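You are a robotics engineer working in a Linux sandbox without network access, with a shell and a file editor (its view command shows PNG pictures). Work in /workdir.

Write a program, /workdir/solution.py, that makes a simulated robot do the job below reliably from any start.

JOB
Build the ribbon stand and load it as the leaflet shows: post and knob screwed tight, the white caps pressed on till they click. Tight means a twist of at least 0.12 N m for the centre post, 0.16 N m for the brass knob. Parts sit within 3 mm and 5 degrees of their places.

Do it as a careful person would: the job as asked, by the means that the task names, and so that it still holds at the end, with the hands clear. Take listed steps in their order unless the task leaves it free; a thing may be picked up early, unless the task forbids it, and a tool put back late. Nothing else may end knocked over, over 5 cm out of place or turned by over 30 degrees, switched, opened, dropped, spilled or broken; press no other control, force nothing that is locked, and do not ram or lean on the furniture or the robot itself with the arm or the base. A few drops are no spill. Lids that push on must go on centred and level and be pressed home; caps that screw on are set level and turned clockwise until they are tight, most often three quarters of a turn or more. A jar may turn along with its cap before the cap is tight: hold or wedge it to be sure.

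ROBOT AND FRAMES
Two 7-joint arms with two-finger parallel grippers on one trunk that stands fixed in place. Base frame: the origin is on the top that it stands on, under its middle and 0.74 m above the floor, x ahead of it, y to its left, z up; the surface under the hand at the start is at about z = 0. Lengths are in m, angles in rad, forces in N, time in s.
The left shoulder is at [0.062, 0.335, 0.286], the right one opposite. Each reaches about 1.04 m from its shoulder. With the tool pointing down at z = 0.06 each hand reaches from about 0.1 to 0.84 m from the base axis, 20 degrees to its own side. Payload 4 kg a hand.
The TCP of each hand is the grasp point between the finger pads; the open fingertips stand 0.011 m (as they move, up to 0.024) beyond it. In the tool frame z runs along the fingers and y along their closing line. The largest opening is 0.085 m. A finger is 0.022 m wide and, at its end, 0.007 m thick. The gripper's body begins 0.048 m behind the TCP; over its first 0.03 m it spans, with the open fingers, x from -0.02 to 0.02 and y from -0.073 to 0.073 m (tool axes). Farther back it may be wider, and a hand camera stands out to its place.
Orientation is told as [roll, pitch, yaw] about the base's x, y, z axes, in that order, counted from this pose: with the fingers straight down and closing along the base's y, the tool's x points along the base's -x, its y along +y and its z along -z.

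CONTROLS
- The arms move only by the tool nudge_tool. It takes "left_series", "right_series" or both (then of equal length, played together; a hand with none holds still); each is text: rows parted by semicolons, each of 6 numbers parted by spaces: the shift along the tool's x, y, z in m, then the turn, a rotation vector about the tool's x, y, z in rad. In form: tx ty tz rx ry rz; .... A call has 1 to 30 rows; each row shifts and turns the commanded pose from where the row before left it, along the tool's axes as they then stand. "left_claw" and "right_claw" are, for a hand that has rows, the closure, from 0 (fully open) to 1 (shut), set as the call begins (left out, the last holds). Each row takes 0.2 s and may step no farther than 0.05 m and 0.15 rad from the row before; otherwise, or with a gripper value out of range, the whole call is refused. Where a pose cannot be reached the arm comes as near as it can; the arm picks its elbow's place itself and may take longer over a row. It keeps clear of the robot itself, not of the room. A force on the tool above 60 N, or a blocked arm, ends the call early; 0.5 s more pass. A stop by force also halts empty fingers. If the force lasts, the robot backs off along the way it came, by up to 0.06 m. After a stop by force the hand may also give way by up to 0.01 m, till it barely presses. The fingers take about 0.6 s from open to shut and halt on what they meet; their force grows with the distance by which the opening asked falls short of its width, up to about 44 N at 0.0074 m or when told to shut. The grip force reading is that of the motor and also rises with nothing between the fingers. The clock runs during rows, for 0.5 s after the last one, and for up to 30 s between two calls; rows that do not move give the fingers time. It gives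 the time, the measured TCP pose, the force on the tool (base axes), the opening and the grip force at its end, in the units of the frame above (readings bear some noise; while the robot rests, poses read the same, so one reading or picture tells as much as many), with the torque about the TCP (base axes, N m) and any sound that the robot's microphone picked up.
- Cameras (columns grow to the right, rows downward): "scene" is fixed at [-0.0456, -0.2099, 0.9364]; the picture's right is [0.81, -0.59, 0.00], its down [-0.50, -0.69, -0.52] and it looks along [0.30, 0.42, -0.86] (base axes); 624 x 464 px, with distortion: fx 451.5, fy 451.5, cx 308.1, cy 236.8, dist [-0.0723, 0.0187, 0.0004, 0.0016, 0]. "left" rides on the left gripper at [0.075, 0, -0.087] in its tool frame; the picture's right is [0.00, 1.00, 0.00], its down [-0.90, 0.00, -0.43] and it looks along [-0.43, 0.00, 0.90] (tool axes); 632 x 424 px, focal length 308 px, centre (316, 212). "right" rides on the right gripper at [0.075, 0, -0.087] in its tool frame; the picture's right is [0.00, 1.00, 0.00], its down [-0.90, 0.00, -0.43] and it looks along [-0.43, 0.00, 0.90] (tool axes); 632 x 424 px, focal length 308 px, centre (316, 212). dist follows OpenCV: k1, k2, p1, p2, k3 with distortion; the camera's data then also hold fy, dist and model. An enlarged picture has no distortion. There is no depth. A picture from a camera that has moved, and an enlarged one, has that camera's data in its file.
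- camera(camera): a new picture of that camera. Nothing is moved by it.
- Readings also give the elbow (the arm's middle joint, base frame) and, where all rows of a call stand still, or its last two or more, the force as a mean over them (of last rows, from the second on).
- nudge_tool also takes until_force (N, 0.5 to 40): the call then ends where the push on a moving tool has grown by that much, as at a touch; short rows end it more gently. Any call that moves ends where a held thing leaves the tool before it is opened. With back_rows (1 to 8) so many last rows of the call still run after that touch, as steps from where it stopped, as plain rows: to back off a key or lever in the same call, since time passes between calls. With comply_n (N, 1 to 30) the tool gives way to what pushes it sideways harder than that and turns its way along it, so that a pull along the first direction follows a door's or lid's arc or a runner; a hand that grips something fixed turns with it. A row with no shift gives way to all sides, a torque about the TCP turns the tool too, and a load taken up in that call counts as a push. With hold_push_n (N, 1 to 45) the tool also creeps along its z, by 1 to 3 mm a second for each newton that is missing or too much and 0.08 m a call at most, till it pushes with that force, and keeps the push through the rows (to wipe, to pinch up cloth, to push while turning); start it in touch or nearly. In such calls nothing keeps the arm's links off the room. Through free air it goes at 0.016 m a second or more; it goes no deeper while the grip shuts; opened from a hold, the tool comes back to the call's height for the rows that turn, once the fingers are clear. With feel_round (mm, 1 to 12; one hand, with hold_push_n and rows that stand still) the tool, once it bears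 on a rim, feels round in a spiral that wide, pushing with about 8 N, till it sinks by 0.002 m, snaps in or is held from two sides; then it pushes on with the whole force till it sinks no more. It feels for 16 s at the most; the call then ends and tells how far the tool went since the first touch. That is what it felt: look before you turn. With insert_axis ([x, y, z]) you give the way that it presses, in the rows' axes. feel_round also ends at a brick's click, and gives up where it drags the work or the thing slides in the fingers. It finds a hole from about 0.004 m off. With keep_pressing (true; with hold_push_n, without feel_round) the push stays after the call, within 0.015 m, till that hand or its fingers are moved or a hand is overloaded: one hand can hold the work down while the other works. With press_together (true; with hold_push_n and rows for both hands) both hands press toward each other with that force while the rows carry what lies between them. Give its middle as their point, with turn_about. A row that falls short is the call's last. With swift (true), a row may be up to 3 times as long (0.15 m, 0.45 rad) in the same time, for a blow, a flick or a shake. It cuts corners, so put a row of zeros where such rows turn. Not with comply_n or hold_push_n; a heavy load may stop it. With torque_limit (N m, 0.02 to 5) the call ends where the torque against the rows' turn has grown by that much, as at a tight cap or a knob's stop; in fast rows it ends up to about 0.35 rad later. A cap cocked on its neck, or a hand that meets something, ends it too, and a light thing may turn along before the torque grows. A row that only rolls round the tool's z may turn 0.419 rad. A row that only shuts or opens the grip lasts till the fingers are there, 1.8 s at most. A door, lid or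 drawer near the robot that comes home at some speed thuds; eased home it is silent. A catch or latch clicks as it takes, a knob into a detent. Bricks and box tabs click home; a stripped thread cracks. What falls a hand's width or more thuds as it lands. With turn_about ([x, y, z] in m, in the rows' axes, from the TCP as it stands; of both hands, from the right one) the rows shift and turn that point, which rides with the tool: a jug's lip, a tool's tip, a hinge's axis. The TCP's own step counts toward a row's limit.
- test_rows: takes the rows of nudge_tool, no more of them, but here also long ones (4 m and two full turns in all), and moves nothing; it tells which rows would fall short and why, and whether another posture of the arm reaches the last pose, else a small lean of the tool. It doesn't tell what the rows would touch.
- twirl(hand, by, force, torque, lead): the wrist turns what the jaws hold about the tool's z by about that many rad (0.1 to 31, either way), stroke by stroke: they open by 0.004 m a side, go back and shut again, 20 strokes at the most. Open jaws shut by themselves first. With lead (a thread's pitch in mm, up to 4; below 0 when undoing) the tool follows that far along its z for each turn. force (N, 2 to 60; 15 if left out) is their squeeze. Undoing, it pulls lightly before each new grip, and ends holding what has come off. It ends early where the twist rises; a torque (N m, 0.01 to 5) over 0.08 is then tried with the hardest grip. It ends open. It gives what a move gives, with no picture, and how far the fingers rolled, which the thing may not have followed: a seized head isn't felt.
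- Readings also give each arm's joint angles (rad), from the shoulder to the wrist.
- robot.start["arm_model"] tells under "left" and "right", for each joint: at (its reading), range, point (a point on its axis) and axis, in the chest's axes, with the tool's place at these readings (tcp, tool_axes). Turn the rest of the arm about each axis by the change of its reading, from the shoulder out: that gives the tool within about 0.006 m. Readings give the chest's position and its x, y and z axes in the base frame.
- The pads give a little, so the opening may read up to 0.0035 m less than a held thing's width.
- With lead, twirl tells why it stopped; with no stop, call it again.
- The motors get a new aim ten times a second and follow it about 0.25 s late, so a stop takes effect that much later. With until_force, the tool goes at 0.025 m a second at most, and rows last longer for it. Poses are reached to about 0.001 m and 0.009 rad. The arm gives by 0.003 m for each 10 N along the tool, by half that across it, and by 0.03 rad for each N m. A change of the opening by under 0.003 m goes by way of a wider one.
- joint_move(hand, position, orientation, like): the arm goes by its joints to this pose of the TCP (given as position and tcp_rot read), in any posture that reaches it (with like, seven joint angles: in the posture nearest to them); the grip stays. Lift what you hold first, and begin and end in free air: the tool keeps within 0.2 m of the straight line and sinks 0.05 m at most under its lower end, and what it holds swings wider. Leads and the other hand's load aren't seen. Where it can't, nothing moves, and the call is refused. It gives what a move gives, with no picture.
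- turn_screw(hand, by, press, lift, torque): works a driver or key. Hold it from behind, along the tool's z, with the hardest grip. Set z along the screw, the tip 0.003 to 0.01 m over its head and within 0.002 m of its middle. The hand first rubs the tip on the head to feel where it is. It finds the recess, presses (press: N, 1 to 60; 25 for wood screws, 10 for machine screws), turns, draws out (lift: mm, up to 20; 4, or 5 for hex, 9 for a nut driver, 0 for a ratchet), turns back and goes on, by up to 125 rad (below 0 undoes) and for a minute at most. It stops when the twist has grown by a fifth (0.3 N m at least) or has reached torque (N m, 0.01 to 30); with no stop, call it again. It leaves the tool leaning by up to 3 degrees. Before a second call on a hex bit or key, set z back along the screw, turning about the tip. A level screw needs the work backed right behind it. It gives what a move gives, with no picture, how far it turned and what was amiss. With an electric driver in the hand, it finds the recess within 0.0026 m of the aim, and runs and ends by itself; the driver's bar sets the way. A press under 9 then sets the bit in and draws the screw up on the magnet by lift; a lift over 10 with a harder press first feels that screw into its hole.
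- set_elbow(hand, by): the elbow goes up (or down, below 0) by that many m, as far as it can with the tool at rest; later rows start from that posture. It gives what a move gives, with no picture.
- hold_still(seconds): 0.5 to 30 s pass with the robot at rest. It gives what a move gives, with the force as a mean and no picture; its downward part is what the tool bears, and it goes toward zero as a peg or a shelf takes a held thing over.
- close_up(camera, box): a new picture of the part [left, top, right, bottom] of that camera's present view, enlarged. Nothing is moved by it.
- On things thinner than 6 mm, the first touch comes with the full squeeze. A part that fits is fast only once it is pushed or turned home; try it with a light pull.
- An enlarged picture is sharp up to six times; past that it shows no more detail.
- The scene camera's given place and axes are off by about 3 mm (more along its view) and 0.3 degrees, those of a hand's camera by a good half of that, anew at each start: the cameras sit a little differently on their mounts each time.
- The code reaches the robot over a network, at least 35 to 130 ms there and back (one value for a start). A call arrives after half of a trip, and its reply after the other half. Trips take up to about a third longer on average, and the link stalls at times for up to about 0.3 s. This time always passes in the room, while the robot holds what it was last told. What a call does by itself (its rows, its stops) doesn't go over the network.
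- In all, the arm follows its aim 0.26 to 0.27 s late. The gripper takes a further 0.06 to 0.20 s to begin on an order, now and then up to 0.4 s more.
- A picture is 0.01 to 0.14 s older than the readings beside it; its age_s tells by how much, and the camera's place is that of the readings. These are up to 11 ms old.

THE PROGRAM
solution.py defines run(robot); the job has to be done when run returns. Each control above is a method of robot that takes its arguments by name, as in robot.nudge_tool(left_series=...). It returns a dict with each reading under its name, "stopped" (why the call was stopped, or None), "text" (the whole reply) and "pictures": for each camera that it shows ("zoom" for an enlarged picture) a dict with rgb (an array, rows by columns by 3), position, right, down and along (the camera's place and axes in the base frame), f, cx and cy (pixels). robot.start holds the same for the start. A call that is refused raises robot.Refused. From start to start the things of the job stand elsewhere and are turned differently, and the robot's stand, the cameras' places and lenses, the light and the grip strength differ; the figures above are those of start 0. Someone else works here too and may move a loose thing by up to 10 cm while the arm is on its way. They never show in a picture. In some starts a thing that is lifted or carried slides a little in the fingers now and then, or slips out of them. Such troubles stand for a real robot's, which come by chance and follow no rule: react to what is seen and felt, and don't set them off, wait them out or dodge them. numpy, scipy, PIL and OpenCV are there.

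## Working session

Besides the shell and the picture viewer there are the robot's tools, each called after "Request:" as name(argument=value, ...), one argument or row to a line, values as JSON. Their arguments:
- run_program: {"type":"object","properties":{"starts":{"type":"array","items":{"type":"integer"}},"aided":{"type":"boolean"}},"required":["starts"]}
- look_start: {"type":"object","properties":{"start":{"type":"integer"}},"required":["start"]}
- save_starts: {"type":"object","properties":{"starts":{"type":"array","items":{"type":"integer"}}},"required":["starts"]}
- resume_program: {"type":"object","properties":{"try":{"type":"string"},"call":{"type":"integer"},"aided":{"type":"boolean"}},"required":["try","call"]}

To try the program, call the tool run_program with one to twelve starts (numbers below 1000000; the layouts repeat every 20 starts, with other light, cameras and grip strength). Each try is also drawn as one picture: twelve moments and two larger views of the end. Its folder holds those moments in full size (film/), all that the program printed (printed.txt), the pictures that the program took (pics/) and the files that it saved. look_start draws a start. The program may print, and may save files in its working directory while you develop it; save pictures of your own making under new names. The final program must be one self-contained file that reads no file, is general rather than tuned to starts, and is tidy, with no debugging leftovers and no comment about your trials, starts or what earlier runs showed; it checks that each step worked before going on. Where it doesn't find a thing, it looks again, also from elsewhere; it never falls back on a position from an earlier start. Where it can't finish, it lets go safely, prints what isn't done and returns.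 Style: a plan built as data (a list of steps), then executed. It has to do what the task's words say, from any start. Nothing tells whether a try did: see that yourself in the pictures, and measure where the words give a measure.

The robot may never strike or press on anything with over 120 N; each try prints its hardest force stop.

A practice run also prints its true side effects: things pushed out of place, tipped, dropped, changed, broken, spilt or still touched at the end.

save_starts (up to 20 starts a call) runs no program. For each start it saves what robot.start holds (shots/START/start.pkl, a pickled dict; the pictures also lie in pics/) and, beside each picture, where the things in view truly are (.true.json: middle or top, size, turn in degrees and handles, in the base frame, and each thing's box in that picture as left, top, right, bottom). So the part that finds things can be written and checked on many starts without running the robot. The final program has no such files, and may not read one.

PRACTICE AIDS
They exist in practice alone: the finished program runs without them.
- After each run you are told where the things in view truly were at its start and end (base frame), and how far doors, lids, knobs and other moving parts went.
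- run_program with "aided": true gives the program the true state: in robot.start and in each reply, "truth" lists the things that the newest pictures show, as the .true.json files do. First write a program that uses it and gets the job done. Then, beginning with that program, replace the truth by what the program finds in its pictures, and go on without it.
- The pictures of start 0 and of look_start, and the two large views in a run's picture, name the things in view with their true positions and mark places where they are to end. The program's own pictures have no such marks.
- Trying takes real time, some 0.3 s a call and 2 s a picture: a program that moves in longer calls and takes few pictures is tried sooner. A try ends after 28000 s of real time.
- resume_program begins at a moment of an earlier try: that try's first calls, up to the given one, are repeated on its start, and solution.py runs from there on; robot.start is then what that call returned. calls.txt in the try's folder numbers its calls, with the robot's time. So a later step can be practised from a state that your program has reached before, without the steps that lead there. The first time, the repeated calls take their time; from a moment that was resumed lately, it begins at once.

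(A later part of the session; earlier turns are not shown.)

```bash
cd /workdir && ls -la . src dev && wc -l src/*
```

```text
.:
total 124
drwxr-xr-x  9 agent agent  4096 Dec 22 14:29 .
drwxr-xr-x 22 root  root   4096 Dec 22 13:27 ..
drwxr-xr-x  2 agent agent  4096 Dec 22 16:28 dev
drwxr-xr-x  2 agent agent  4096 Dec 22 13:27 pics
drwxr-xr-x 33 agent agent  4096 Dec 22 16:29 runs
drwxr-xr-x 26 agent agent  4096 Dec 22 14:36 shots
-rw-r--r--  1 agent agent 81649 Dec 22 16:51 solution.py
drwxr-xr-x  2 agent agent  4096 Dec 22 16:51 src
drwxr-xr-x  3 agent agent  4096 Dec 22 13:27 start0
drwxr-xr-x  2 agent agent  4096 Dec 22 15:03 tmp

dev:
total 60
drwxr-xr-x 2 agent agent 4096 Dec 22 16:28 .
drwxr-xr-x 9 agent agent 4096 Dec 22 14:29 ..
-rwxr-xr-x 1 agent agent  295 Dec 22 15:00 build.sh
-rw-r--r-- 1 agent agent 2437 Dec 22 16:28 e1.py
-rw-r--r-- 1 agent agent  807 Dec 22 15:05 ed.py
-rw-r--r-- 1 agent agent 5129 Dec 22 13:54 lib0.py
-rw-r--r-- 1 agent agent  831 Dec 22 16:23 shapefit.py
-rw-r--r-- 1 agent agent 1073 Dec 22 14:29 t1.py
-rw-r--r-- 1 agent agent 4104 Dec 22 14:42 t2.py
-rw-r--r-- 1 agent agent 1672 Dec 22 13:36 util.py
-rw-r--r-- 1 agent agent 2413 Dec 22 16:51 vis.py
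-rw-r--r-- 1 agent agent 6488 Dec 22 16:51 wrap.py

src:
total 104
drwxr-xr-x 2 agent agent  4096 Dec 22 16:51 .
drwxr-xr-x 9 agent agent  4096 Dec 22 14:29 ..
-rw-r--r-- 1 agent agent   620 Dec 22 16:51 00_head.py
-rw-r--r-- 1 agent agent  1851 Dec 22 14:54 10_geometry.py
-rw-r--r-- 1 agent agent  5540 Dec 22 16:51 20_shapes.py
-rw-r--r-- 1 agent agent  2176 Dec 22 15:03 25_hand.py
-rw-r--r-- 1 agent agent  2554 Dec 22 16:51 27_plan.py
-rw-r--r-- 1 agent agent 10131 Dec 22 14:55 30_vision.py
-rw-r--r-- 1 agent agent  3172 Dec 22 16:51 40_room.py
-rw-r--r-- 1 agent agent  8084 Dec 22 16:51 45_scene.py
-rw-r--r-- 1 agent agent 10250 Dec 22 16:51 50_arm.py
-rw-r--r-- 1 agent agent  4369 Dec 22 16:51 55_grasp.py
-rw-r--r-- 1 agent agent 10713 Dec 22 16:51 60_finder.py
-rw-r--r-- 1 agent agent  8138 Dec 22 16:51 65_handler.py
-rw-r--r-- 1 agent agent  7563 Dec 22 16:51 70_job.py
   18 src/00_head.py
   74 src/10_geometry.py
  114 src/20_shapes.py
   43 src/25_hand.py
   61 src/27_plan.py
  207 src/30_vision.py
   87 src/40_room.py
  137 src/45_scene.py
  196 src/50_arm.py
   88 src/55_grasp.py
  207 src/60_finder.py
  149 src/65_handler.py
  167 src/70_job.py
 1548 total
```

```bash
cd /workdir && cat src/00* src/10* src/20* src/25* src/27*
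```

```text
"""Builds the ribbon stand and loads it as its leaflet shows.

PLAN lists the steps. For each, the hand cameras find the part, a hand fetches it (standing it
upright first if need be) and mounts it by touch, and a last look confirms that it sits right.
Lengths are in metres, angles in radians, forces in newtons.
"""
from contextlib import suppress
from dataclasses import dataclass
from functools import cached_property, lru_cache
from itertools import islice, product
from typing import NamedTuple

import cv2
import numpy as np
from scipy.optimize import least_squares
from scipy.spatial.transform import Rotation


# ---------------------------------------------------------------- geometry

UP = np.array([0., 0., 1.])
DOWN = np.diag([-1., 1., -1.])      # the tool's axes at orientation [0, 0, 0]


def unit(v):
    return v / (np.linalg.norm(v, axis=-1, keepdims=True) + 1e-12)


def wrapped(angle):
    return (angle + np.pi) % (2 * np.pi) - np.pi


def toward(heading):
    """Level unit vectors for headings counted from the base's x axis."""
    return np.stack([np.cos(heading), np.sin(heading), np.zeros_like(heading)], -1)


def heading_of(v):
    return np.arctan2(v[1], v[0])


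def turn(rotvec):
    return Rotation.from_rotvec(rotvec).as_matrix()


def rotvec_of(matrix):
    return Rotation.from_matrix(matrix).as_rotvec()


def attitude(heading, lean=0.):
    """Tool axes with the camera's side toward heading; a lean above 0 swings the fingers that way."""
    return turn(UP * (heading + np.pi)) @ DOWN @ turn([0, lean, 0])


def at_height(point, z):
    return np.array([point[0], point[1], z])


def apart(a, b):
    """Distance as seen from above."""
    return np.linalg.norm(np.asarray(a)[..., :2] - np.asarray(b)[..., :2], axis=-1)


class Pose(NamedTuple):
    p: np.ndarray
    R: np.ndarray

    def world(self, points):
        return self.p + np.asarray(points) @ self.R.T

    def local(self, points):
        return (np.asarray(points) - self.p) @ self.R

    def shifted(self, by):
        return Pose(self.p + by, self.R)

    def carrying(self, other):
        """Where a thing is whose pose in this frame is other."""
        return Pose(self.world(other.p), self.R @ other.R)

    def inverse(self):
        return Pose(-self.p @ self.R, self.R.T)

    @property
    def heading(self):
        return heading_of(self.R[:, 1]) + np.pi / 2

    @property
    def lean(self):
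        return np.arctan2(self.R[2, 0], -self.R[2, 2])


# ---------------------------------------------------------------- what the things look like

def circle(radius, centre, start=0., end=2 * np.pi):
    count = int(np.clip((end - start) * radius / 0.0025, 20, 48))
    return np.asarray(centre) + radius * toward(np.linspace(start, end, count + 1))


def rectangle(half_x, half_y):
    return np.array([(half_x * x, half_y * y, 0) for x, y in ((1, 1), (-1, 1), (-1, -1), (1, -1), (1, 1))])


def pieces(lines, longest):
    """Cuts polylines into short pieces; returns their middles and their spans."""
    middles, spans = [], []
    for line in map(np.asarray, lines):
        for a, b in zip(line, line[1:]):
            count = int(np.linalg.norm(b - a) / longest) + 1
            middles += [a + (b - a) * (i + 0.5) / count for i in range(count)]
            spans += [(b - a) / count] * count
    return np.array(middles), np.array(spans)


class Drawing:
    """A thing known by edges that are always in view."""

    def __init__(self, lines, longest=0.01):
        self.points, self.spans = pieces(lines, longest)

    def edges(self, eye):
        return self.points, self.spans


class Slab:
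    """A flat part; its outline runs anticlockwise and its holes run clockwise."""

    def __init__(self, loops, height):
        self.height = height
        self.points, self.spans = pieces(loops, 0.004)
        self.radius = apart(self.points, UP).max()
        self.radii, self.levels = np.full(2, self.radius), np.array([-height, height]) / 2

    def edges(self, eye):
        near = UP * np.copysign(self.height / 2, eye[2])
        wall = (np.cross(self.spans, UP) * (eye - self.points)).sum(1) > 0
        return np.r_[self.points + near, self.points[wall] - near], np.r_[self.spans, self.spans[wall]]


class Lathed:
    """A round part, given in mm by (diameter, height) corners from foot to top and by further circles."""

    def __init__(self, corners, circles=()):
        self.height = corners[-1][1] / 1000
        rims = np.array([*corners, *circles]) / [2000, 1000] - [0, self.height / 2]
        self.radii, self.levels = rims[:len(corners)].T
        self.radius = self.radii.max()
        self.points, self.spans = pieces([circle(r, UP * z) for r, z in rims], 1.)
        self.flank = pieces([np.c_[self.radii, 0 * self.radii, self.levels]], 0.003)

    def edges(self, eye):
        """The circles and contour lines that are seen from eye, given in the part's own frame."""
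        (r, _, z), (dr, _, dz) = self.flank[0].T, self.flank[1].T
        grazing = (r * dz + dr * (eye[2] - z)) / (dz * np.hypot(*eye[:2]) + 1e-12)
        r, z, dr, dz, grazing = (v[np.abs(grazing) < 1, None] for v in (r, z, dr, dz, grazing))
        points, spans = self.points, self.spans
        for side in (1, -1):
            out = toward(heading_of(eye) + side * np.arccos(grazing[:, 0]))
            points, spans = np.r_[points, out * r + UP * z], np.r_[spans, out * dr + UP * dz]
        rays = points[:, None] + unit(eye - points)[:, None] * np.geomspace(0.0005, 0.04, 14)[:, None]
        body = np.interp(rays[..., 2], self.levels, self.radii, 0, 0)
        seen = (apart(rays, UP) > body - 0.0001).all(1)
        return points[seen], spans[seen]


RING_HEADINGS = {'red': 0., 'blue': 2 * np.pi / 3, 'green': 4 * np.pi / 3}
SEATS = {'middle': np.zeros(3), **{ring: 0.056 * toward(a) for ring, a in RING_HEADINGS.items()}}
MAT_TOP, BASE_TOP, RACK_TOP = 0.007, 0.033, 0.033
BASE_RADIUS, MAT_HALF = 0.0895, (0.135, 0.38)
LEAFLET_HALF, LEAFLET_SLOPE = 0.21, np.array([0.5, 0., 0.866])


def plate_loops():
    arm = np.r_[[[0.008, -0.014, 0]], circle(0.014, SEATS['red'], -np.pi / 2, np.pi / 2), [[0.008, 0.014, 0]]]
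    return ([arm @ turn(UP * a).T for a in RING_HEADINGS.values()]
            + [circle(0.0046, seat)[::-1] for seat in SEATS.values()])


def leaflet_lines():
    across = [[(-LEAFLET_HALF, up), (LEAFLET_HALF, up)] for up in (0.005, 0.1, 0.189)]
    upward = [[(side, 0.005), (side, 0.19)] for side in (-LEAFLET_HALF, 0.1, LEAFLET_HALF)]
    return [[LEAFLET_SLOPE * up + [0, side, 0] for side, up in line] for line in across + upward]


BASE = Drawing([circle(BASE_RADIUS, SEATS['middle'])]
               + [circle(r, SEATS[ring]) for ring in RING_HEADINGS for r in (0.0277, 0.0328)], 0.012)
MAT = Drawing([rectangle(*MAT_HALF)], 0.02)
RACK = Drawing([rectangle(0.025, 0.075), rectangle(0.025, 0.0275)[1:] + [0, -0.1025, -0.02]])
LEAFLET = Drawing(leaflet_lines(), 0.015)
PLATE = Slab(plate_loops(), 0.008)
POST = Lathed([(22, 0), (22, 84), (7.9, 84), (7.9, 104), (6, 105)], [(22, 15.6)])
PEG = Lathed([(12, 0), (12, 103.5), (7, 103.5), (7, 121.3), (2.2, 126)])
SPOOL = Lathed([(54, 0), (54, 1.2), (49.5, 1.2), (49.5, 24.8), (54, 24.8), (54, 26)],
               [(d, z) for d in (15, 21.2, 48.8) for z in (0, 26)])
TAPE = Lathed([(48, 0), (48, 26)], [(d, z) for d in (19, 23) for z in (0, 26)])
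BOBBIN = Lathed([(24, 0), (24, 2.4), (43.6, 2.4), (43.6, 23.6), (24, 23.6), (24, 26)], [(15, 0), (15, 26)])
KNOB = Lathed([(18, 0), (18, 8), (29.6, 8), (29.6, 20.3), (22.4, 24)], [(9, 0)])
CAP = Lathed([(20, 0), (20, 15), (12, 19)], [(8.5, 0)])

# Hue in degrees and saturation, once the table's grey has been made neutral.
COLOURS = {'red': (1, 0.66), 'orange': (21, 0.72), 'brown': (22, 0.43), 'wood': (30, 0.48),
           'cream': (40, 0.16), 'brass': (42, 0.78), 'yellow': (46, 0.74), 'green': (125, 0.38),
           'mat': (162, 0.13), 'teal': (186, 0.63), 'blue': (223, 0.6), 'purple': (266, 0.51),
           'pink': (337, 0.39), 'white': (30, 0.02)}


# ---------------------------------------------------------------- the hand's own shape

OPEN = 0.085
CAMERA = Pose(np.array([0.075, 0., -0.087]), np.array([[0, 1, 0], [-0.903, 0, -0.43], [-0.43, 0, 0.903]]).T)


def fingertip(width):
    """How far the fingers, which swing on an arc, reach beyond the TCP at this opening."""
    return np.sqrt(0.0572 ** 2 - (width / 2 - 0.0065) ** 2) - 0.0331


def lofted(sections):
    """Blocks of eight corners between cross-sections given as (z, x from, x to, y from, y to)."""
    rings = [[(x, y, z) for x in (x0, x1) for y in (y0, y1)] for z, x0, x1, y0, y1 in sections]
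    return [np.array(a + b) for a, b in zip(rings, rings[1:])]


def finger_blocks(width):
    tip, pad = fingertip(width), width / 2
    finger = lofted([(tip, -0.011, 0.011, pad, pad + 0.008),
                     (tip - 0.006, -0.011, 0.011, pad, pad + 0.014),
                     (tip - 0.036, -0.012, 0.012, pad, pad + 0.018),
                     (tip - 0.048, -0.019, 0.019, pad + 0.002, pad + 0.031),
                     (-0.066, -0.02, 0.02, 0.008 + pad / 3, 0.064 + pad / 5),
                     (-0.093, -0.02, 0.02, 0.008, 0.07)])
    return finger + [block * [1, -1, 1] for block in finger]


@lru_cache(64)
def hand_balls(width):
    """The hand as balls (x, y, z, radius) in the tool's frame."""
    blocks = (finger_blocks(width)
              + lofted([(-0.048, -0.02, 0.02, -0.03, 0.03), (-0.08, -0.022, 0.022, -0.035, 0.035)])
              + lofted([(-0.084, 0.075, 0.09, -0.015, 0.015), (-0.105, 0.05, 0.1, -0.015, 0.015)])
              + lofted([(-0.085, -0.054, -0.03, -0.018, 0.018), (-0.122, -0.054, -0.03, -0.018, 0.018)])
              + lofted([(-0.143, 0.03, 0.08, -0.047, 0.047), (-0.165, 0.03, 0.08, -0.047, 0.047)]))
    sides = [block[[i, i | bit]] for block in blocks for i in range(8) for bit in (1, 2, 4) if not i & bit]
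    palm = np.linspace([-0.02, 0, -0.048], [0.02, 0, -0.048], 5)
    points = np.unique(np.concatenate([pieces(sides, 0.012)[0], *blocks, palm]).round(4), axis=0)
    wrist = [(0, 0, z, 0.046) for z in np.arange(-0.125, -0.34, -0.025)]
    return np.r_[np.c_[points, np.zeros(len(points))], wrist]


# ---------------------------------------------------------------- the plan

class Kind(NamedTuple):
    shape: object
    width: float            # where it is gripped
    grip: float             # height of the grip above its foot
    slant: float            # how far off its axis the hand may hold it for mounting
    reversible: bool = False


KINDS = {'post': Kind(POST, 0.022, 0.055, 0.06),
         'peg': Kind(PEG, 0.012, 0.080, 0.85),
         'spool': Kind(SPOOL, 0.054, 0.019, 0.7, True),
         'tape': Kind(TAPE, 0.048, 0.019, 0.7, True),
         'bobbin': Kind(BOBBIN, 0.043, 0.019, 0.7, True),
         'plate': Kind(PLATE, 0.028, 0.008, 0.1, True),
         'knob': Kind(KNOB, 0.030, 0.014, 0.06),
         'cap': Kind(CAP, 0.020, 0.010, 0.55)}


class Step(NamedTuple):
    how: str                # the method of Job that mounts the part
    colour: str
    kind: str
    seat: str               # the middle of the base, or one of its coloured rings
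    entry: float            # height above the base at which the part's foot meets what it goes on or into
    foot: float             # height above the base at which its foot ends
    torque: float = 0.      # in N m


PLAN = [
    Step('screw_on', 'brown', 'post', 'middle', 0.012, 0.000, torque=0.17),
    Step('push_home', 'wood', 'peg', 'green', 0.000, -0.020),
    Step('push_home', 'wood', 'peg', 'blue', 0.000, -0.020),
    Step('push_home', 'wood', 'peg', 'red', 0.000, -0.020),
    Step('slide_on', 'green', 'bobbin', 'green', 0.106, 0.000),
    Step('slide_on', 'blue', 'tape', 'blue', 0.106, 0.000),
    Step('slide_on', 'red', 'spool', 'red', 0.106, 0.000),
    Step('slide_on', 'orange', 'bobbin', 'green', 0.106, 0.026),
    Step('slide_on', 'yellow', 'tape', 'blue', 0.106, 0.026),
    Step('slide_on', 'pink', 'spool', 'red', 0.106, 0.026),
    Step('slide_on', 'cream', 'bobbin', 'green', 0.106, 0.052),
    Step('slide_on', 'teal', 'tape', 'blue', 0.106, 0.052),
    Step('slide_on', 'purple', 'spool', 'red', 0.106, 0.052),
    Step('push_home', 'brown', 'plate', 'middle', 0.106, 0.084),
    Step('screw_on', 'brass', 'knob', 'middle', 0.105, 0.092, torque=0.22),
    Step('click_on', 'white', 'cap', 'green', 0.106, 0.095),
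    Step('click_on', 'white', 'cap', 'blue', 0.106, 0.095),
    Step('click_on', 'white', 'cap', 'red', 0.106, 0.095),
]
THREAD_PITCH = 1.25         # mm a turn


class Mishap(Exception):
    """A step did not go as meant; it can be tried again."""


class NoWay(Mishap):
    """The hand cannot get to a place; it has not moved."""
```

```bash
cd /workdir && cat src/30* src/40* src/45*
```

```text
# ---------------------------------------------------------------- pictures

@dataclass
class Lens:
    """What has been learnt about one camera: its colour cast and how it sits on its mount."""
    grey: np.ndarray
    error: Pose = Pose(np.zeros(3), np.eye(3))

    def balance(self, pictures):
        """Takes the table, the commonest light and pale thing in view, as neutral grey."""
        colours = np.concatenate([p.rgb[p.clear > 0][::17] for p in pictures]).astype(np.float32)
        for paleness in (0.75, 0.92):
            balanced = colours / self.grey
            pale = colours[balanced.min(1) > paleness * balanced.max(1)]
            self.grey = np.median(pale[pale.sum(1) > 0.8 * np.median(pale.sum(1))], axis=0)


def sample(image, pixels):
    """The image's values at a table of pixel positions; 0 outside it."""
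    return cv2.remap(image, np.clip(pixels, -9, 9999).astype(np.float32), None, cv2.INTER_LINEAR)


def edge_field(balanced):
    """The edges of an image as vectors of doubled angle and of length up to 1."""
    smooth = cv2.GaussianBlur(np.log(balanced + 0.3, dtype=np.float32), (0, 0), 1.)
    gx, gy = (cv2.Sobel(smooth, -1, *order, scale=1 / 8) for order in ((1, 0), (0, 1)))
    field = np.dstack([(gx * gx - gy * gy).sum(2), (2 * gx * gy).sum(2)])
    return field / (cv2.dilate(np.linalg.norm(field, axis=2), np.ones((5, 5)))[..., None] + 0.012 ** 2)


def edge_across(field, nx, ny):
    """How clearly, up to 1, an edge runs across the direction (nx, ny)."""
    return np.clip(field[..., 0] * (nx * nx - ny * ny) + field[..., 1] * 2 * nx * ny, -1, 1)


class Picture:
    def __init__(self, data, lens, fingers):
        self.rgb, self.lens, self.f = np.asarray(data['rgb'], np.uint8), lens, data['f']
        self.centre = np.array([data['cx'], data['cy']]) - 0.5
        axes = np.array([data['right'], data['down'], data['along']]).T
        self.given = Pose(np.array(data['position'], float), Rotation.from_matrix(axes).as_matrix())
        self.clear = np.ones(self.rgb.shape[:2], np.uint8)
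        for corners in fingers:
            cv2.fillConvexPoly(self.clear, cv2.convexHull(self.pixels(corners).astype(np.int32)), 0)

    @property
    def camera(self):
        return self.given.carrying(self.lens.error)

    def pixels(self, points):
        seen = self.camera.local(points)
        return self.centre + self.f * seen[..., :2] / np.maximum(seen[..., 2:], 0.002)

    def scale(self, point):
        """Pixels per metre at that point."""
        return self.f / max(self.camera.local(point)[2], 0.02)

    def shows(self, point):
        return bool(sample(self.clear, self.pixels(point)[None, None]).item())

    @cached_property
    def edge_levels(self):
        """The edge field, from fine to coarse."""
        levels = [edge_field(self.rgb / self.lens.grey) * self.clear[..., None]]
        while len(levels) < 6:
            levels.append(cv2.pyrDown(levels[-1]) * (1.4 if len(levels) == 1 else 1.8))
        return levels

    def edge_strength(self, pixels, normals, level=0):
        return edge_across(sample(self.edge_levels[level], pixels / 2 ** level), *normals.T)


class Outline:
    """The edges that a shape at some pose would leave in a picture."""

    def __init__(self, shape, pose, picture):
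        points, spans = shape.edges(pose.local(picture.camera.p))
        pixels = picture.pixels(pose.world(points))
        along = picture.pixels(pose.world(points + spans / 2)) - pixels
        keep = sample(picture.clear, pixels[None])[0] > 0
        self.picture, self.pose, self.scale = picture, pose, picture.scale(pose.p)
        self.points, self.pixels = points, pixels
        self.normals = unit(along[:, ::-1] * [1, -1])
        self.lengths = keep * 2 * np.linalg.norm(along, axis=1) / self.scale

    def support(self, shifts, blur):
        """For each shift of the shape, by how many metres found edges outweigh missing ones."""
        level = int(np.clip(np.round(np.log2(blur * self.scale * 1.5)), 0, 5))
        pixels = self.picture.pixels(self.pose.world(self.points) + shifts[:, None])
        return (self.picture.edge_strength(pixels, self.normals, level) - 0.25) @ self.lengths

    def nearest_edges(self, reach):
        """For each point, where along its normal the best edge within reach lies, and how clear it is."""
        reach = max(reach * self.scale, 2.)
        steps = np.arange(-np.ceil(reach) - 2, np.ceil(reach) + 2.1, 0.5)[:, None]
        strength = self.picture.edge_strength(self.pixels + steps[..., None] * self.normals, self.normals).clip(0)
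        best = (strength * np.exp(-(steps / reach) ** 2)).argmax(0)
        offset = steps[best, 0]
        for _ in range(2):
            peak = strength * (np.abs(steps - offset) < 1.8) + 1e-9
            offset = (peak * steps).sum(0) / peak.sum(0)
        clearness = strength[best, np.arange(len(best))] * (self.lengths > 0)
        return (self.pixels * self.normals).sum(1) + offset, clearness

    def misfit(self, pose, found, clearness):
        """How far, in metres, the edges of the shape at this pose lie from those found."""
        across = (self.picture.pixels(pose.world(self.points)) * self.normals).sum(1)
        return (across - found) * clearness / self.scale


class Fit(NamedTuple):
    pose: Pose
    support: float      # grows with the length of edge that was found
    share: float        # the share of the expected edges that was found


def judged(shape, pose, pictures):
    outlines = [Outline(shape, pose, picture) for picture in pictures]
    support = sum(outline.support(np.zeros((1, 3)), 0.0003)[0] for outline in outlines)
    return Fit(pose, support, 0.25 + support / (sum(outline.lengths.sum() for outline in outlines) + 0.005))


def refined(shape, start, pictures, slack, reach=0.002, axes=np.eye(3)):
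    """Draws a shape onto the nearest edges; slack is the shift and turn it may need, along these axes."""
    def moved(x):
        return Pose(start.p + axes @ (x * slack)[:3], turn(axes @ (x * slack)[3:]) @ start.R)

    x = np.zeros(6)
    for reach in np.geomspace(reach, 0.0005, 6):
        outlines = [Outline(shape, moved(x), picture) for picture in pictures]
        edges = [outline.nearest_edges(reach) for outline in outlines]
        misfit, *probes = (np.concatenate([o.misfit(pose, *e) for o, e in zip(outlines, edges)])
                           for pose in map(moved, [x, *(x + 0.01 * np.eye(6))]))
        slope, step = (np.array(probes) - misfit) / 0.01, np.zeros(6)
        for _ in range(4):
            weighted = slope / ((misfit + step @ slope) ** 2 + (reach / 2) ** 2)
            step = -np.linalg.solve(weighted @ slope.T + 4 * np.eye(6), weighted @ misfit + 4 * x)
        x = x + step
    return judged(shape, moved(x), pictures)


def grid(step, x=0., y=0., z=0.):
    """Shifts out to these distances along each axis."""
    return np.array(list(product(*(step * np.arange(-round(e / step), round(e / step) + 1) for e in (x, y, z)))))


def best_fit(shape, guesses, pictures, shifts, blur, slack, axes=np.eye(3), keep=4):
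    """Tries every guessed pose at every shift and refines the most promising few."""
    rough = []
    for guess in guesses:
        support = sum(Outline(shape, guess, picture).support(shifts, blur) for picture in pictures)
        rough.append((support.max(), guess.shifted(shifts[support.argmax()])))
    rough.sort(key=lambda entry: -entry[0])
    fits = [refined(shape, pose, pictures, slack, 2 * blur, axes) for _, pose in rough[:keep]]
    return max(fits, key=lambda fit: fit.support)


def likeness(balanced, colour):
    """From 0 to 1, how well each pixel of a balanced image matches a named colour."""
    hue, saturation = COLOURS[colour]
    h, s, v = cv2.split(cv2.cvtColor(balanced.astype(np.float32), cv2.COLOR_RGB2HSV))
    off = np.radians(h - hue)
    miss = (((s * np.cos(off) - saturation) / (0.05 + 0.22 * saturation)) ** 2
            + (s * np.sin(off) / (0.05 + 0.08 * saturation)) ** 2)
    return (v > 0.25) / (1 + miss ** 3)


class TopView:
    """A picture redrawn as a map of the level plane at some height."""
    STEP = 0.0015

    def __init__(self, picture, z=0.02):
        eye = picture.camera.p
        span = 1.1 * (eye[2] - z)
        steps = np.arange(-span, span, self.STEP)
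        self.eye = eye
        self.places = np.dstack([*np.meshgrid(eye[0] + steps, eye[1] + steps), np.full((len(steps),) * 2, z)])
        pixels = picture.pixels(self.places)
        self.valid = (sample(picture.clear, pixels) > 0) & (apart(self.places, eye) < span)
        self.colours = (sample(picture.rgb, pixels) / picture.lens.grey).astype(np.float32)

    def mean(self, image, radius):
        return cv2.blur(image.astype(np.float32), (2 * round(radius / self.STEP) + 1,) * 2)

    def enclosed(self, radius):
        """From 0 to 1, how fully edges surround each place at about this distance."""
        field = edge_field(self.colours) * (self.mean(self.valid, 0.005) > 0.99)[..., None]
        near, far = 0.8 * radius / self.STEP, round(1.45 * radius / self.STEP)
        total = 0
        for out in toward(np.arange(12) * np.pi / 6)[:, :2]:
            spoke = cv2.line(np.zeros((2 * far + 1,) * 2, np.uint8),
                             *(np.round(far + r * out).astype(int).tolist() for r in (near, far)), 1)
            total += np.log(cv2.dilate(edge_across(field, *out.tolist()), spoke).clip(0.1))
        return np.exp(total / 12)

    def blobs(self, colour, radius):
        """(strength, place) of the patches of this colour and about this size."""
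        mask = likeness(self.colours, colour) * self.valid
        if colour == 'white':       # the table has the same colour, so only edges tell
            strength = 0.5 * self.mean(mask, 0.5 * radius) * self.enclosed(radius)
        else:
            strength = self.mean(mask, 0.8 * radius) - self.mean(mask, 2 * radius)
        strength = cv2.GaussianBlur(strength, (0, 0), 0.2 * radius / self.STEP)
        peaks = (strength > 0.12) & (strength == cv2.dilate(strength, np.ones((15, 15))))
        return list(zip(strength[peaks], self.places[peaks]))


# ---------------------------------------------------------------- what is in the way

class Block(NamedTuple):
    """An obstacle: a rounded rectangle that rises from the table up to top, leaning back by slope."""
    x: float
    y: float
    top: float
    radius: float
    heading: float = 0.
    half_x: float = 0.
    half_y: float = 0.
    slope: float = 0.


def distances(points, blocks):
    """From each point (rows) to each block (columns); below 0 inside it."""
    x, y, top, radius, heading, half_x, half_y, slope = np.asarray(blocks, np.float32).T
    px, py, pz = np.atleast_2d(points).astype(np.float32).T[..., None]
    cos, sin = np.cos(heading), np.sin(heading)
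    u = np.abs((px - x) * cos + (py - y) * sin - slope * pz) - half_x
    v = np.abs((py - y) * cos - (px - x) * sin) - half_y

    def outside(a, b):
        return np.sqrt(np.maximum(a, 0) ** 2 + np.maximum(b, 0) ** 2) + np.minimum(np.maximum(a, b), 0)

    return outside(outside(u, v) - radius, pz - top)


def gaps(pose, balls, blocks):
    """How far a hand at this pose stays from each block."""
    result = distances(pose.world([0, 0, -0.12]), blocks)[0] - 0.27
    near = result < 0.04
    result[near] = (distances(pose.world(balls[:, :3]), blocks[near]) - balls[:, 3:]).min(0)
    return result


def crowding(pose, balls, blocks):
    """A cost for being near things; infinite where the hand would touch one."""
    gap = gaps(pose, balls, blocks)
    return np.inf if gap.min() < 0.001 else (np.clip(1 - gap / 0.02, 0, 1) ** 3).sum()


def in_sight(eye, point, blocks):
    return distances(point + np.linspace(0.04, 1, 40)[:, None] * (eye - point), blocks).min() > 0


def floor_under(point, blocks):
    """The height of the highest block that is below this point."""
    over = distances(at_height(point, -0.01), blocks)[0] < 0
    return blocks[over & (blocks[:, 2] < point[2]), 2].max(initial=0.)


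def half_height(shape, axis):
    """How far a part with this axis reaches below its middle."""
    return (shape.radii * np.hypot(*axis[:2]) - shape.levels * axis[2]).max()


@dataclass(eq=False)
class Part:
    name: str
    kind: Kind
    colour: str
    pose: Pose = None       # of its middle, with z from foot to top; None while it is not found
    last_seen: np.ndarray = None
    mounted: bool = False
    spoilt: tuple = ()      # poses of the hand in grasps that failed
    setbacks: int = 0

    @property
    def shape(self):
        return self.kind.shape

    def ends(self, pose):
        return pose.world(np.outer([-0.5, 0.5], UP * self.shape.height))

    def block(self):
        axis = self.pose.R[:, 2]
        return Block(*self.pose.p[:2], self.pose.p[2] + half_height(self.shape, -axis), self.shape.radius,
                     heading_of(axis), np.hypot(*axis[:2]) * self.shape.height / 2)

    def balls(self, held):
        """Its bulk, for keeping it clear of things while it is carried."""
        levels = np.linspace(-0.5, 0.5, 2 + int(self.shape.height / 0.03)) * self.shape.height
        points = held.world(np.concatenate([circle(self.shape.radius, UP * z)[::2] for z in levels]))
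        return np.c_[points, np.zeros(len(points))]


# ---------------------------------------------------------------- finding things

FLAT_SLACK = np.array([0.004, 0.004, 0.002, 0., 0., 0.05])      # shift and turn that a fit may need
FREE_SLACK = np.array([0.003, 0.003, 0.003, 0.2, 0.2, 0.2])
SEEN = 0.28                 # a thing counts as seen from this share of its edges on


def nearest(pictures, point, count):
    return sorted((p for p in pictures if p.shows(point)), key=lambda p: apart(p.camera.p, point))[:count]


def turned(point, headings):
    return [Pose(point, turn(UP * heading)) for heading in headings]


class Scene:
    """What has been seen on the table so far."""

    def __init__(self, shoulders):
        self.parts = [Part(f'{step.colour} {step.kind}', KINDS[step.kind], step.colour) for step in PLAN]
        self.base = self.mat = None
        self.clutter = []
        self.fixed = [Block(0, 0, 0., 9.),                                  # the table
                      Block(0.82, 0, 2., 0., 0., 0.1, 2.),                  # the wall behind it
                      Block(0.005, 0, 0.11, 0.06), Block(-0.02, 0, 2., 0.05),       # the robot's mast
                      *(Block(x, y, 2., 0.058) for x, y, _ in shoulders)]

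    def ground(self):
        """The blocks of all that is no loose part."""
        return np.array(self.fixed + ([] if self.base is None else [Block(*self.base.p[:2], BASE_TOP, BASE_RADIUS)]))

    def blocks(self, without=None):
        parts = [part.block() for part in self.parts if part.pose is not None and part is not without]
        clutter = [cell for cell in self.clutter
                   if without is None or without.pose is None or apart(cell, without.pose.p) > without.shape.radius + 0.02]
        return np.array([*self.ground(), *parts, *clutter])

    def move_base(self, base):
        for part in self.parts:
            if part.mounted:
                part.pose = base.carrying(self.base.inverse().carrying(part.pose))
        self.base = base

    def sightings(self, views, colour, radius):
        """Places of such patches that no known thing accounts for, the clearest first."""
        blobs = [(*blob, view.eye) for view in views for blob in view.blobs(colour, radius)]
        known = [part.block() for part in self.parts if part.pose is not None]
        places = []
        for _, place, eye in sorted(blobs, key=lambda blob: -blob[0]):
            if (all(apart(place, other) > 0.012 + radius for other in places)
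                    and not (known and distances(at_height(place, 0), known).min() < 0.006)
                    and in_sight(eye, place + 0.04 * (eye - place), self.fixed)):
                places.append(place)
        return places

    def fixture(self, name, fits):
        fit = max(fits, key=lambda f: f.support, default=None)
        if fit is None or fit.share < SEEN:
            raise Mishap(f'the {name} was not seen')
        return fit.pose, heading_of(fit.pose.R[:, 0])

    def find_fixtures(self, pictures, views):
        """The base, its mat, the leaflet, and the rack with the post and the pegs."""
        base, heading = self.fixture('base', [
            best_fit(BASE, turned(at_height(place, BASE_TOP), np.arange(-1.1, 1.1, 0.1)),
                     nearest(pictures, place, 2), grid(0.003, 0.024, 0.024), 0.002, FLAT_SLACK)
            for place in self.sightings(views, 'brown', BASE_RADIUS)[:4]])
        base = max(turned(at_height(base.p, BASE_TOP), heading + np.array(list(RING_HEADINGS.values()))),
                   key=lambda pose: self.ring_match(pose, nearest(pictures, pose.p, 1)[0]))
        around = sorted(pictures, key=lambda p: apart(p.camera.p, base.p))
        mat, mat_heading = self.fixture('mat', [
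            best_fit(MAT, turned(at_height(base.p, MAT_TOP), np.arange(-0.3, 0.31, 0.025)), around[:7],
                     grid(0.008, 0.05, 0.08), 0.004, FLAT_SLACK)])
        leaflet, leaflet_heading = self.fixture('leaflet', [
            best_fit(LEAFLET, turned(at_height(base.p + [0.23, 0, 0], 0), np.arange(-0.42, 0.43, 0.035)), around[:4],
                     grid(0.008, 0.1, 0.18), 0.004, FLAT_SLACK, keep=6)])
        rack, rack_heading = self.fixture('rack', [
            best_fit(RACK, turned(at_height(place, RACK_TOP), np.arange(0, 6.28, 0.1)), nearest(pictures, place, 2),
                     grid(0.006, 0.07, 0.07), 0.003, FLAT_SLACK, keep=6)
            for place in self.sightings(views, 'wood', 0.03)[:4]])
        self.base, self.mat = base, mat
        self.fixed += [Block(0, mat.p[1] - 0.85, 2., 0., 0., 2., 0.1),      # the wall at the table's end
                       Block(*mat.p[:2], MAT_TOP, 0.002, mat_heading, *MAT_HALF),
                       Block(*leaflet.world([0.1, 0, 0])[:2], 0.275, 0.003, leaflet_heading, 0.1, LEAFLET_HALF + 0.003,
                             LEAFLET_SLOPE[0] / LEAFLET_SLOPE[2]),
                       Block(*rack.world([0, -0.0275, 0])[:2], RACK_TOP, 0.002, rack_heading, 0.025, 0.1025)]
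        racked = [part for part in self.parts if part.shape in (POST, PEG)]
        for part, along in zip(racked, (-0.105, -0.05, 0., 0.05)):
            part.pose = Pose(at_height(rack.world([0, along, 0]), 0.013 + part.shape.height / 2), np.eye(3))

    @staticmethod
    def ring_match(base, picture):
        total = 0
        for ring in RING_HEADINGS:
            pixels = picture.pixels(base.world(circle(0.03, SEATS[ring])))
            total += likeness(sample(picture.rgb, pixels[None]) / picture.lens.grey, ring).mean()
        return total

    def resting_poses(self, part, place):
        """The ways in which the part could lie at this place."""
        floor = floor_under(place + 0.015 * UP, self.ground())
        if part.shape is PLATE:
            return [pose for z in {0.027, floor + 0.004} for pose in turned(at_height(place, z), np.arange(0, 2.1, 0.07))]
        tilts = [(0., 1), (0.25, 4), (np.pi / 2, 16 if part.shape.height < 0.05 else 90)]
        tilts += [] if part.kind.reversible else [(np.pi, 1), (np.pi - 0.3, 4), (0.5, 4)]
        tilts += [(0.95, 12)] if part.shape is KNOB else []
        turns = [turn(toward(heading) * tilt) for tilt, count in tilts for heading in np.arange(count) * 2 * np.pi / count]
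        return [Pose(at_height(place, floor + half_height(part.shape, R[:, 2])), R) for R in turns]

    def find_parts(self, pictures, views):
        """Rough places for the parts that have none, the largest first."""
        for part in sorted(self.parts, key=lambda p: -p.shape.radius):
            if part.pose is not None:
                continue
            places = self.sightings(views, part.colour, min(part.shape.radius, 0.03))
            if part.shape is CAP:
                part.pose = self.resting_poses(part, places[0])[0] if places else None
                continue
            fits = [best_fit(part.shape, [pose for pose in self.resting_poses(part, place) if abs(pose.R[2, 2]) > 0.9],
                             nearest(pictures, place, 2), grid(0.003, 0.015, 0.015, 0.003), 0.0015, FREE_SLACK, keep=2)
                    for place in places[:3]]
            fit = max(fits, key=lambda f: f.support, default=None)
            part.pose = fit.pose if fit and fit.share > 0.2 else None
            if part.shape is PLATE and part.pose is not None and part.pose.p[2] > 0.02:
                self.fixed.append(Block(*part.pose.p[:2], 0.023, 0.035))        # the disc that it rests on

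    def find_clutter(self, views):
        """Large coloured patches that are no part of the job, such as cloths."""
        known, cells = self.blocks()[1:], set()
        for view in views:
            hue, saturation, _ = cv2.split(cv2.cvtColor(view.colours, cv2.COLOR_RGB2HSV))
            covered = view.mean(view.valid & (saturation > 0.2) & (hue > 190), 0.012) > 0.9
            places = view.places[covered & (np.abs(view.places[..., 1] - view.eye[1]) < 0.25)][::9]
            cells |= {tuple(cell) for cell in (places[distances(places, known).min(1) > 0.02, :2] / 0.03).round()}
        self.clutter = [Block(0.03 * i, 0.03 * j, 0.05, 0.022) for i, j in cells]
```

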